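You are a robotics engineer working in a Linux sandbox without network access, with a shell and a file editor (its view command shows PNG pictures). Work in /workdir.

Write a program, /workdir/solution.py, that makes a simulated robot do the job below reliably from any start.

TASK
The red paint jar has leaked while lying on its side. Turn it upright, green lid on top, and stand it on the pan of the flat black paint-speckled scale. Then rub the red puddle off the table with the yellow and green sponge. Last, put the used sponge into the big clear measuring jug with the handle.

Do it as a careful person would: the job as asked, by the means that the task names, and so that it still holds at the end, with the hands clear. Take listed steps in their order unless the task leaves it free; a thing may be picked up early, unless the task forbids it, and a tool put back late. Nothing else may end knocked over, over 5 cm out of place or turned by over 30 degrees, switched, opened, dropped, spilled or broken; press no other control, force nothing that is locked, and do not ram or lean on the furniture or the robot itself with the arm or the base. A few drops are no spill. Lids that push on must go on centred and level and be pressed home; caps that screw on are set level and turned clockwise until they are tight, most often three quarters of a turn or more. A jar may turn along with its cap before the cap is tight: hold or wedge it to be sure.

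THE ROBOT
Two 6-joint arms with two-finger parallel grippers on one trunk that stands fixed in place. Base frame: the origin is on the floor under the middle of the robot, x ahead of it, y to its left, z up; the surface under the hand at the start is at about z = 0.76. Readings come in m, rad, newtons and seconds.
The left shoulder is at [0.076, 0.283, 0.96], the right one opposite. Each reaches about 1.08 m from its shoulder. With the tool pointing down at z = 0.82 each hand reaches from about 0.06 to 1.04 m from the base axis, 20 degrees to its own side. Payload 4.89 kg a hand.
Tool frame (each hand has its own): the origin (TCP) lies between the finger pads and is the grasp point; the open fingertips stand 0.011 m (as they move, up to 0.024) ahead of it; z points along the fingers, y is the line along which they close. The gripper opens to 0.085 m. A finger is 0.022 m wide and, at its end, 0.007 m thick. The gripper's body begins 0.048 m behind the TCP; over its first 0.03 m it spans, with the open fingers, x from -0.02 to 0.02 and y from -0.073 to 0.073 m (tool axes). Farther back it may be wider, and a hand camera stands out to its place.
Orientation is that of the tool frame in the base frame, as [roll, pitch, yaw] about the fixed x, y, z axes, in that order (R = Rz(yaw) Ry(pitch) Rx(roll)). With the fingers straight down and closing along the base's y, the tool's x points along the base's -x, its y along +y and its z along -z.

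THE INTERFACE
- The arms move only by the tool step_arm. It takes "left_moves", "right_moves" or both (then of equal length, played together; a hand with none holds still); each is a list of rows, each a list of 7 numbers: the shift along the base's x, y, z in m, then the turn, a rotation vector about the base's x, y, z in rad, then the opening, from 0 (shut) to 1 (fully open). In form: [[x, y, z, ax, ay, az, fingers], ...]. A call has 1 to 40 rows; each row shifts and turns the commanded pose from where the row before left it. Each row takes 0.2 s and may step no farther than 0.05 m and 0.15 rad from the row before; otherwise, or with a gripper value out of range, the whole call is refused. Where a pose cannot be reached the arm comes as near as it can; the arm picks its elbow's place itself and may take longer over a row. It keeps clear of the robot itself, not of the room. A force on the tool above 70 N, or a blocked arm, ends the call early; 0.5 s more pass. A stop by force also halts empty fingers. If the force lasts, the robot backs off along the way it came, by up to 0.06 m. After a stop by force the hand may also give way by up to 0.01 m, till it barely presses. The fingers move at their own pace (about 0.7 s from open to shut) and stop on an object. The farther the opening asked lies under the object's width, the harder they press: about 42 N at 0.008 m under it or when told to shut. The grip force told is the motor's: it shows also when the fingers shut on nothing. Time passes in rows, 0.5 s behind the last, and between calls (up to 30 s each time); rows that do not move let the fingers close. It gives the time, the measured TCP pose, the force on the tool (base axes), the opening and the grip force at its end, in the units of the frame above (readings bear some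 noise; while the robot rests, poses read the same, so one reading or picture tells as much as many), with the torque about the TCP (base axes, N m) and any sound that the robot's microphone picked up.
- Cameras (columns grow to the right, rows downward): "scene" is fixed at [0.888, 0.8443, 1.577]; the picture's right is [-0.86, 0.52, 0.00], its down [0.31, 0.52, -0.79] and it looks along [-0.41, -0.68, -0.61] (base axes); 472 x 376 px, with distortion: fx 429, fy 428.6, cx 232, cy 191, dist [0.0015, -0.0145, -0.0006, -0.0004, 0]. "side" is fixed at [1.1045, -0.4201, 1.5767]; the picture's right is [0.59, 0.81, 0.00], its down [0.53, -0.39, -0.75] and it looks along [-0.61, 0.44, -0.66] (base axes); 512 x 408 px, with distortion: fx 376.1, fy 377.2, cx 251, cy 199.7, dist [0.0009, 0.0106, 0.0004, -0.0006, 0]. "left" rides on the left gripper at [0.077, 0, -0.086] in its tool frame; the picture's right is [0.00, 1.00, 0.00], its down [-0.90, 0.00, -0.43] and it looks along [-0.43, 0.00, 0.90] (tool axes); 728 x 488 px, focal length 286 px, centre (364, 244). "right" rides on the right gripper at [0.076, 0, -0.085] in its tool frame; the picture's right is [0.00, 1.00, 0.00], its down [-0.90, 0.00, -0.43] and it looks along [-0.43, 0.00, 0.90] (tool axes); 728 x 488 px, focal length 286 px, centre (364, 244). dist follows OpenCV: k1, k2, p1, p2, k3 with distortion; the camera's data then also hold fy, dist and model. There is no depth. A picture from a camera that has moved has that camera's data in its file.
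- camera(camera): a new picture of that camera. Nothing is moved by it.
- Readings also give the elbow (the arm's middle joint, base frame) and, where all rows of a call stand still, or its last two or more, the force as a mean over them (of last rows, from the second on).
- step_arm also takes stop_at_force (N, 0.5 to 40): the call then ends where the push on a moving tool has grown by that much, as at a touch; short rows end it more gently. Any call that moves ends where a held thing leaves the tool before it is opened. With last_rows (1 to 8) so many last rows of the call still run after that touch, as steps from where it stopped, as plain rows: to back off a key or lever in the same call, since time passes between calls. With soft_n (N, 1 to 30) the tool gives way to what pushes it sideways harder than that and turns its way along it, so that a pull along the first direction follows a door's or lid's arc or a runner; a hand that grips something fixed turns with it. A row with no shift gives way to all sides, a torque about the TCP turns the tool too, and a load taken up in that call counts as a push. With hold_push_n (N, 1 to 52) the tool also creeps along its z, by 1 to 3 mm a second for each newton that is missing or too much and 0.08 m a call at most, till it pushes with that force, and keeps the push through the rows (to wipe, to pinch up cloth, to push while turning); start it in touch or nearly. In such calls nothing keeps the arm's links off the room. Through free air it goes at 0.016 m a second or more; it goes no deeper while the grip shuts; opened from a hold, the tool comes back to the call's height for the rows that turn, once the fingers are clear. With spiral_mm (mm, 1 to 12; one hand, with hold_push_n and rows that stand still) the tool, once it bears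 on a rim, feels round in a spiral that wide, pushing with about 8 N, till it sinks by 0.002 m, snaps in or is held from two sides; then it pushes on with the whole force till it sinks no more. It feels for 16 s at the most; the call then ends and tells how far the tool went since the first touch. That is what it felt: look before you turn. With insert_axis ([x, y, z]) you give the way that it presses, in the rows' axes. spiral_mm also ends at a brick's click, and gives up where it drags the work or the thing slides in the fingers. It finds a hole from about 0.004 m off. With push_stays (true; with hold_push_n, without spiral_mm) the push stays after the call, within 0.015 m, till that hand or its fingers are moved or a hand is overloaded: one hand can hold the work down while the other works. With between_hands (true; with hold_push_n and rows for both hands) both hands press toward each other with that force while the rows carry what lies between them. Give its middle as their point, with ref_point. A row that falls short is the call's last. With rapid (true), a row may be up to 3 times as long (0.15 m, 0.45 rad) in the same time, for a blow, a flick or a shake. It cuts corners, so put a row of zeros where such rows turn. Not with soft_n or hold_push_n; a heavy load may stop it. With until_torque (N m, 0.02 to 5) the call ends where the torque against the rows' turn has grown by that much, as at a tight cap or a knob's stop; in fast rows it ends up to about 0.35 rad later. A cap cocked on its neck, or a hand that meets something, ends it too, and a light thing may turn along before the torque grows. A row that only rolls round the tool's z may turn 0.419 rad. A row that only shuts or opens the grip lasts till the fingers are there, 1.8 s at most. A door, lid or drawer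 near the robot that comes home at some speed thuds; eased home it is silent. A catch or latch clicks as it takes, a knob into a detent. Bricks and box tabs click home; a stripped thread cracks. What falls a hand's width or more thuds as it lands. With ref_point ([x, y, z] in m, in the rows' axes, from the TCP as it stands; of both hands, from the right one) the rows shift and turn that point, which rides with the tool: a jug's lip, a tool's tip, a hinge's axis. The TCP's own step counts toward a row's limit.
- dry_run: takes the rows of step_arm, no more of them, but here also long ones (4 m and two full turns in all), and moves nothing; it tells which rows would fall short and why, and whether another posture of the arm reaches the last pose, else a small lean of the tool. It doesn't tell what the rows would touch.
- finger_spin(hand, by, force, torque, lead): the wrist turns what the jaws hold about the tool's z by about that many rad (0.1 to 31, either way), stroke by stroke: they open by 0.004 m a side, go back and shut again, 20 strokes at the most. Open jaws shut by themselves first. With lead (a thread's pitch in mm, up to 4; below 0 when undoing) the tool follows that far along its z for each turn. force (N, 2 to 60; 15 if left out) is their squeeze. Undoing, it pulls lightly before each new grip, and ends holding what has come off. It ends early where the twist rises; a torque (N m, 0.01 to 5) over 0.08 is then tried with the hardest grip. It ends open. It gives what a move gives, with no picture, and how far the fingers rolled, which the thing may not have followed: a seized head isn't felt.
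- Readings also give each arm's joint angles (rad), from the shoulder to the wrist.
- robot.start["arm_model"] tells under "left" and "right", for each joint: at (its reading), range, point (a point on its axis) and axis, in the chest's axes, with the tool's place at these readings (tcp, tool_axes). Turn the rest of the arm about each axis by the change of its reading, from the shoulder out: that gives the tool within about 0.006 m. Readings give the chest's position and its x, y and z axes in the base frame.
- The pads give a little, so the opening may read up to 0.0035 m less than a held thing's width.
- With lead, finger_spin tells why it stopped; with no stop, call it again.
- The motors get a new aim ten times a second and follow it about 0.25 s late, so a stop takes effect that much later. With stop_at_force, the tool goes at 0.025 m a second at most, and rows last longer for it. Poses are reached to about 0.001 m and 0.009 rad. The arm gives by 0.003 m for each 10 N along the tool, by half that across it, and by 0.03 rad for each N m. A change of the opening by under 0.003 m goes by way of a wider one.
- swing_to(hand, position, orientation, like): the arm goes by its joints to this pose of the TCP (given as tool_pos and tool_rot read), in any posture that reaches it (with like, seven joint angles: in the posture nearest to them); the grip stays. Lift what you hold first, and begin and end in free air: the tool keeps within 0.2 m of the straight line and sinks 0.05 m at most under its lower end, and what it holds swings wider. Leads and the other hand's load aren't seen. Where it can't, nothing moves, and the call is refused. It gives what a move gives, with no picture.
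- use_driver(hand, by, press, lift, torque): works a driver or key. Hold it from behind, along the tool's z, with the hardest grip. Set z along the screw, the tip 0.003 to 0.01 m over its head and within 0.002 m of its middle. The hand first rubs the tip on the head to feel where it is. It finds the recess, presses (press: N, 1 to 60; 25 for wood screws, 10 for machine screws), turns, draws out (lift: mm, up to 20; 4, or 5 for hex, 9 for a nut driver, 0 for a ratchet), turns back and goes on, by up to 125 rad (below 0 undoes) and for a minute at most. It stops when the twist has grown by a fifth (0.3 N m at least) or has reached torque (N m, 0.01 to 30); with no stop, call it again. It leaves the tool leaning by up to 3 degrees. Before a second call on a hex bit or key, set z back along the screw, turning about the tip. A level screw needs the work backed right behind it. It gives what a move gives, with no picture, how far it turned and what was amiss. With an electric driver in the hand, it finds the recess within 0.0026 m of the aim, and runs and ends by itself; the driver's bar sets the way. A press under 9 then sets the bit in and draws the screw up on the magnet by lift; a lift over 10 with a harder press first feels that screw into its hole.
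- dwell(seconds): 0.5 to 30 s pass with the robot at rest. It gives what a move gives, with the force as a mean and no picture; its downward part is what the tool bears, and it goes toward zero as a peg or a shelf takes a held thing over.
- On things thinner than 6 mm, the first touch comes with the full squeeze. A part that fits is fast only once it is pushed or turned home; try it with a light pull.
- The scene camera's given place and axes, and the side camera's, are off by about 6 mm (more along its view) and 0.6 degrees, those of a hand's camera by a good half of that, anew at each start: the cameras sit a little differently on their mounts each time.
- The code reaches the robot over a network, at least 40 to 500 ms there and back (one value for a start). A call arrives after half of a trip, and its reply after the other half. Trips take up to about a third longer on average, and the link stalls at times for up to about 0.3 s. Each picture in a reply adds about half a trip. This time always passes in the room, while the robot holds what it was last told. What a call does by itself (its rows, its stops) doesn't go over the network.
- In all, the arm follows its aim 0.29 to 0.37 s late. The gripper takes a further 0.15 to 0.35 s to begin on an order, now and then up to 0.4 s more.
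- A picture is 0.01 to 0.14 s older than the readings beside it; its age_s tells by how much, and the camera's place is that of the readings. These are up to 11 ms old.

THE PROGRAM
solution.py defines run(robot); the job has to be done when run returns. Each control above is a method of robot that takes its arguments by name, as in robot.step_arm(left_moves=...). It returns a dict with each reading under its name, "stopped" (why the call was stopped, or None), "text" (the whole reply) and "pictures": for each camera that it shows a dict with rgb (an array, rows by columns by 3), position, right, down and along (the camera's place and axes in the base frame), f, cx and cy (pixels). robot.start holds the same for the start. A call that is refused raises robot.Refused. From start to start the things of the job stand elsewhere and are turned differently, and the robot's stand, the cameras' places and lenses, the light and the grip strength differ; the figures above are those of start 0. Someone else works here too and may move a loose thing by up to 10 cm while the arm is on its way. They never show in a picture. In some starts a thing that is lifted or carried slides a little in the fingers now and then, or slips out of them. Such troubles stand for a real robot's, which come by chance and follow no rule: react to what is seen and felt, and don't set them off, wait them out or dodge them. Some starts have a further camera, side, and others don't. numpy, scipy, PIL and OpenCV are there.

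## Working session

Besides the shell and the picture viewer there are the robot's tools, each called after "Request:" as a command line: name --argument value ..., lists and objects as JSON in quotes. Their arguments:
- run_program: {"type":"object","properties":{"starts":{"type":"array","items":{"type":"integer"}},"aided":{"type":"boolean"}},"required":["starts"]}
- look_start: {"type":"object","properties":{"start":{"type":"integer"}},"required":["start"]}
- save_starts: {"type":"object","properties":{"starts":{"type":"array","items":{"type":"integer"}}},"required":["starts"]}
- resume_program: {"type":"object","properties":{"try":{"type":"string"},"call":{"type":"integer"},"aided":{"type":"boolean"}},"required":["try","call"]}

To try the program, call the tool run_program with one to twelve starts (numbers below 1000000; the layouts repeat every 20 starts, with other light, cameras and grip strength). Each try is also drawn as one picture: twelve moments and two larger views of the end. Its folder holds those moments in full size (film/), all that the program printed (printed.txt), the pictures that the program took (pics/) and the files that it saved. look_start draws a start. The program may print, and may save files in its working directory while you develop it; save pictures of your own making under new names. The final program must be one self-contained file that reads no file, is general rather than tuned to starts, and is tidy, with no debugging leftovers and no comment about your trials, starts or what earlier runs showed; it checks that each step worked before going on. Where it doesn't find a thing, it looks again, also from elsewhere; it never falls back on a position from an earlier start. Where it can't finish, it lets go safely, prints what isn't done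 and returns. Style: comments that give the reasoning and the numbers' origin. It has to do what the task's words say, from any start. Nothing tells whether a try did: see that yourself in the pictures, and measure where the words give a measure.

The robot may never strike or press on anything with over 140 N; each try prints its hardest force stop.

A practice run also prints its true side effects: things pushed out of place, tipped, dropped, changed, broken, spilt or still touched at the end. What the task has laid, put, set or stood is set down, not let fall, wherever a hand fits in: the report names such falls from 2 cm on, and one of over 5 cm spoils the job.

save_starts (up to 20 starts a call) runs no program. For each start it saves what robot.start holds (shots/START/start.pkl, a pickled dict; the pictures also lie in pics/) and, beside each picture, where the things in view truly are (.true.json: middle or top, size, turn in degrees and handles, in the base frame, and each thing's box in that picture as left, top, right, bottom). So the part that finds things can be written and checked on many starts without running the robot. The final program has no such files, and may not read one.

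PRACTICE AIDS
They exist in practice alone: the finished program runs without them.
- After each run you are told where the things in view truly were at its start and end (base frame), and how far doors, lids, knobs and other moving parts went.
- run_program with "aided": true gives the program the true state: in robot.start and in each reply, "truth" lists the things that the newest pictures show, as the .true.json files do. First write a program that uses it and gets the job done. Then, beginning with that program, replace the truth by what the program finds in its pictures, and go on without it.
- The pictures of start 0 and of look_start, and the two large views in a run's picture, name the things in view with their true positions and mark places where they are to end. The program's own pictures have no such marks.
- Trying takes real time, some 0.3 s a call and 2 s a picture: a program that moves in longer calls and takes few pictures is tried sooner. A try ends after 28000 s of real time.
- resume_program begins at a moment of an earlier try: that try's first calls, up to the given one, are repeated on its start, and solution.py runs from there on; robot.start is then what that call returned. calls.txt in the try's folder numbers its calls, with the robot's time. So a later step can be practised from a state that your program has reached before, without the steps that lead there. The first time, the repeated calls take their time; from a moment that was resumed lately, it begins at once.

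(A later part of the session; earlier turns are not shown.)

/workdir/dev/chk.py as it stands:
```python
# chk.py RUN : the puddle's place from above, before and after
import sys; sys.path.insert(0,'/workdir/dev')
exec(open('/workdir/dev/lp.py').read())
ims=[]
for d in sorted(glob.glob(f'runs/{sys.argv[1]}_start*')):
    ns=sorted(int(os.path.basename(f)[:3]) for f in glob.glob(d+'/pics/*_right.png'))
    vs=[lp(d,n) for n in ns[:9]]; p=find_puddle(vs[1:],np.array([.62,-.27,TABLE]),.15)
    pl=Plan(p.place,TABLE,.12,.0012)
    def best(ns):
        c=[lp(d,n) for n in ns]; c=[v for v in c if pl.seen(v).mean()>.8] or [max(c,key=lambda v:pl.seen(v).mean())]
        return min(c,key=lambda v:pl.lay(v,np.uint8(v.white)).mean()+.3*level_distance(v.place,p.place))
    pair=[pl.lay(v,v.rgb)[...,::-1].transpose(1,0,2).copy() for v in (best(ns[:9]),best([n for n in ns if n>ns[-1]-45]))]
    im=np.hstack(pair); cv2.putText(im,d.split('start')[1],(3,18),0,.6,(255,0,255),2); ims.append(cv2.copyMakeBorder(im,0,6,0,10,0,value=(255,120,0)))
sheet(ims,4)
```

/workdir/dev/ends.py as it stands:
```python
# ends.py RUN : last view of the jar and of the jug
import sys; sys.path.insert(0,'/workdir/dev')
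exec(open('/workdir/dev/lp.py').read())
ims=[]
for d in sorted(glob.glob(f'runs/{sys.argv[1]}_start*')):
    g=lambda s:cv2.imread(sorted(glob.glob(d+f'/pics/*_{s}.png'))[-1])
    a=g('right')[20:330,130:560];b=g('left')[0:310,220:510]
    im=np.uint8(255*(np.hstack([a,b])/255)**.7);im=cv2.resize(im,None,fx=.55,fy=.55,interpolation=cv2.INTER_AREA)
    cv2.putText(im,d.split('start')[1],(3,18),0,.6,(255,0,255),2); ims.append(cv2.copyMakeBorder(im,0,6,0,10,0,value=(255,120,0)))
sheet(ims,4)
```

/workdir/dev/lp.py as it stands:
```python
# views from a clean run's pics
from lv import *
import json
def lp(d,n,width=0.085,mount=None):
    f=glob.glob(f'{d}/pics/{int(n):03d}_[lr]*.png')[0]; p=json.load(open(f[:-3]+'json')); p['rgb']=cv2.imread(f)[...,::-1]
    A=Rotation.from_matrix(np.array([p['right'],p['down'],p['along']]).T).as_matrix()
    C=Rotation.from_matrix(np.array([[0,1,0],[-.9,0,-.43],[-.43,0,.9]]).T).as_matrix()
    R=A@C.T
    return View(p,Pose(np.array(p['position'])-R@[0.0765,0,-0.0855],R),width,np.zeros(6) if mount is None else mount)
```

```bash
cd /workdir && python dev/chk.py 038 && cp dev/v.png dev/v_chk038.png && python dev/ends.py 038 && cp dev/v.png dev/v_ends038.png && cmp solution.py dev/final_a.py
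```

```text
(no output)
```

View /workdir/dev/v_chk038.png

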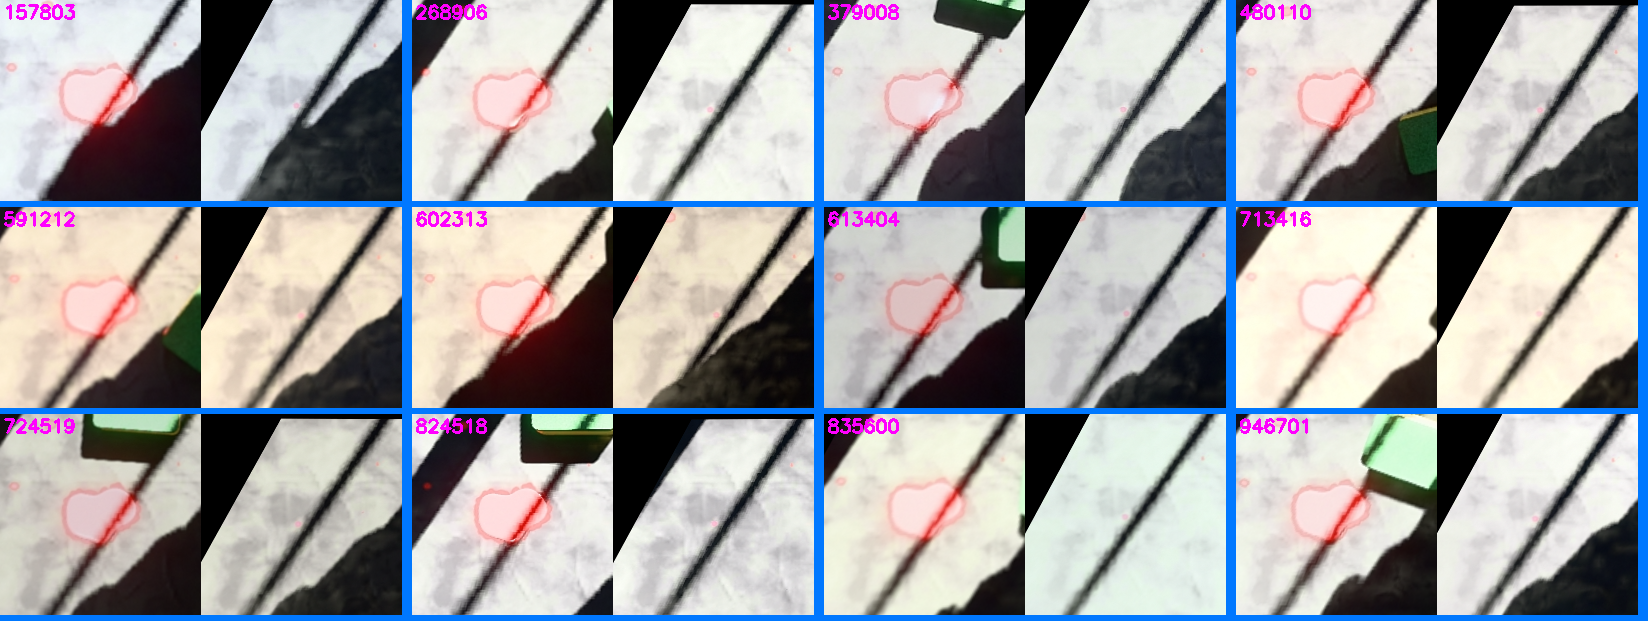

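View /workdir/dev/v_ends038.png

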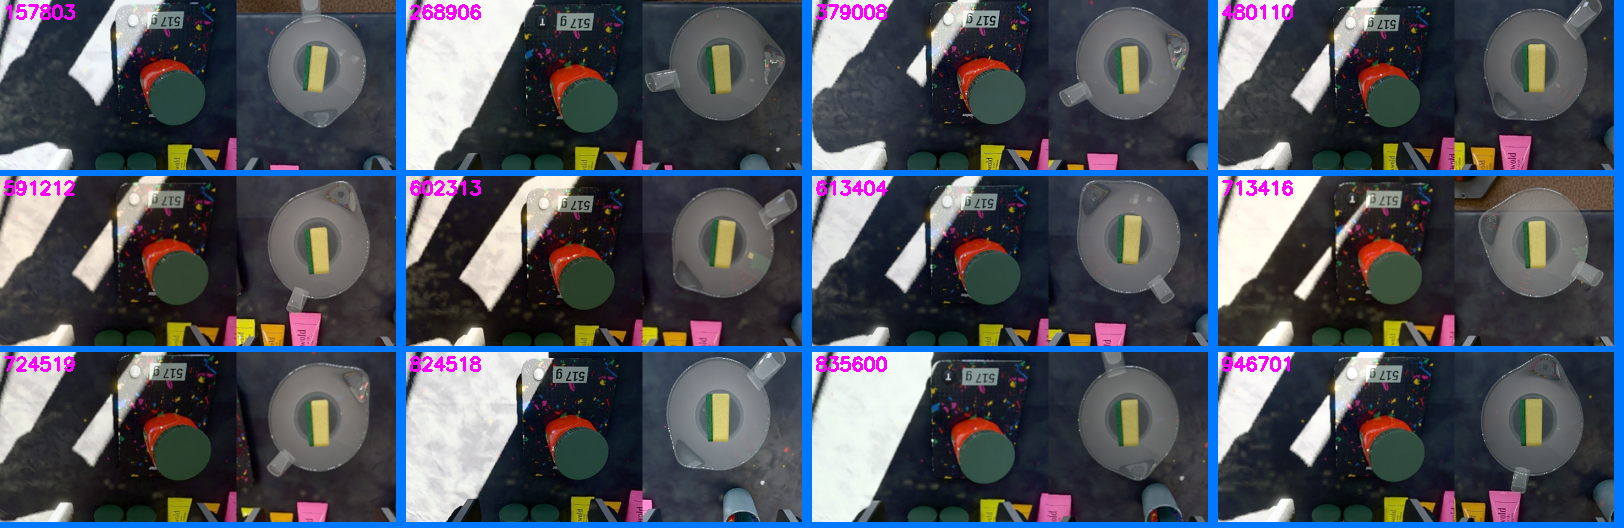

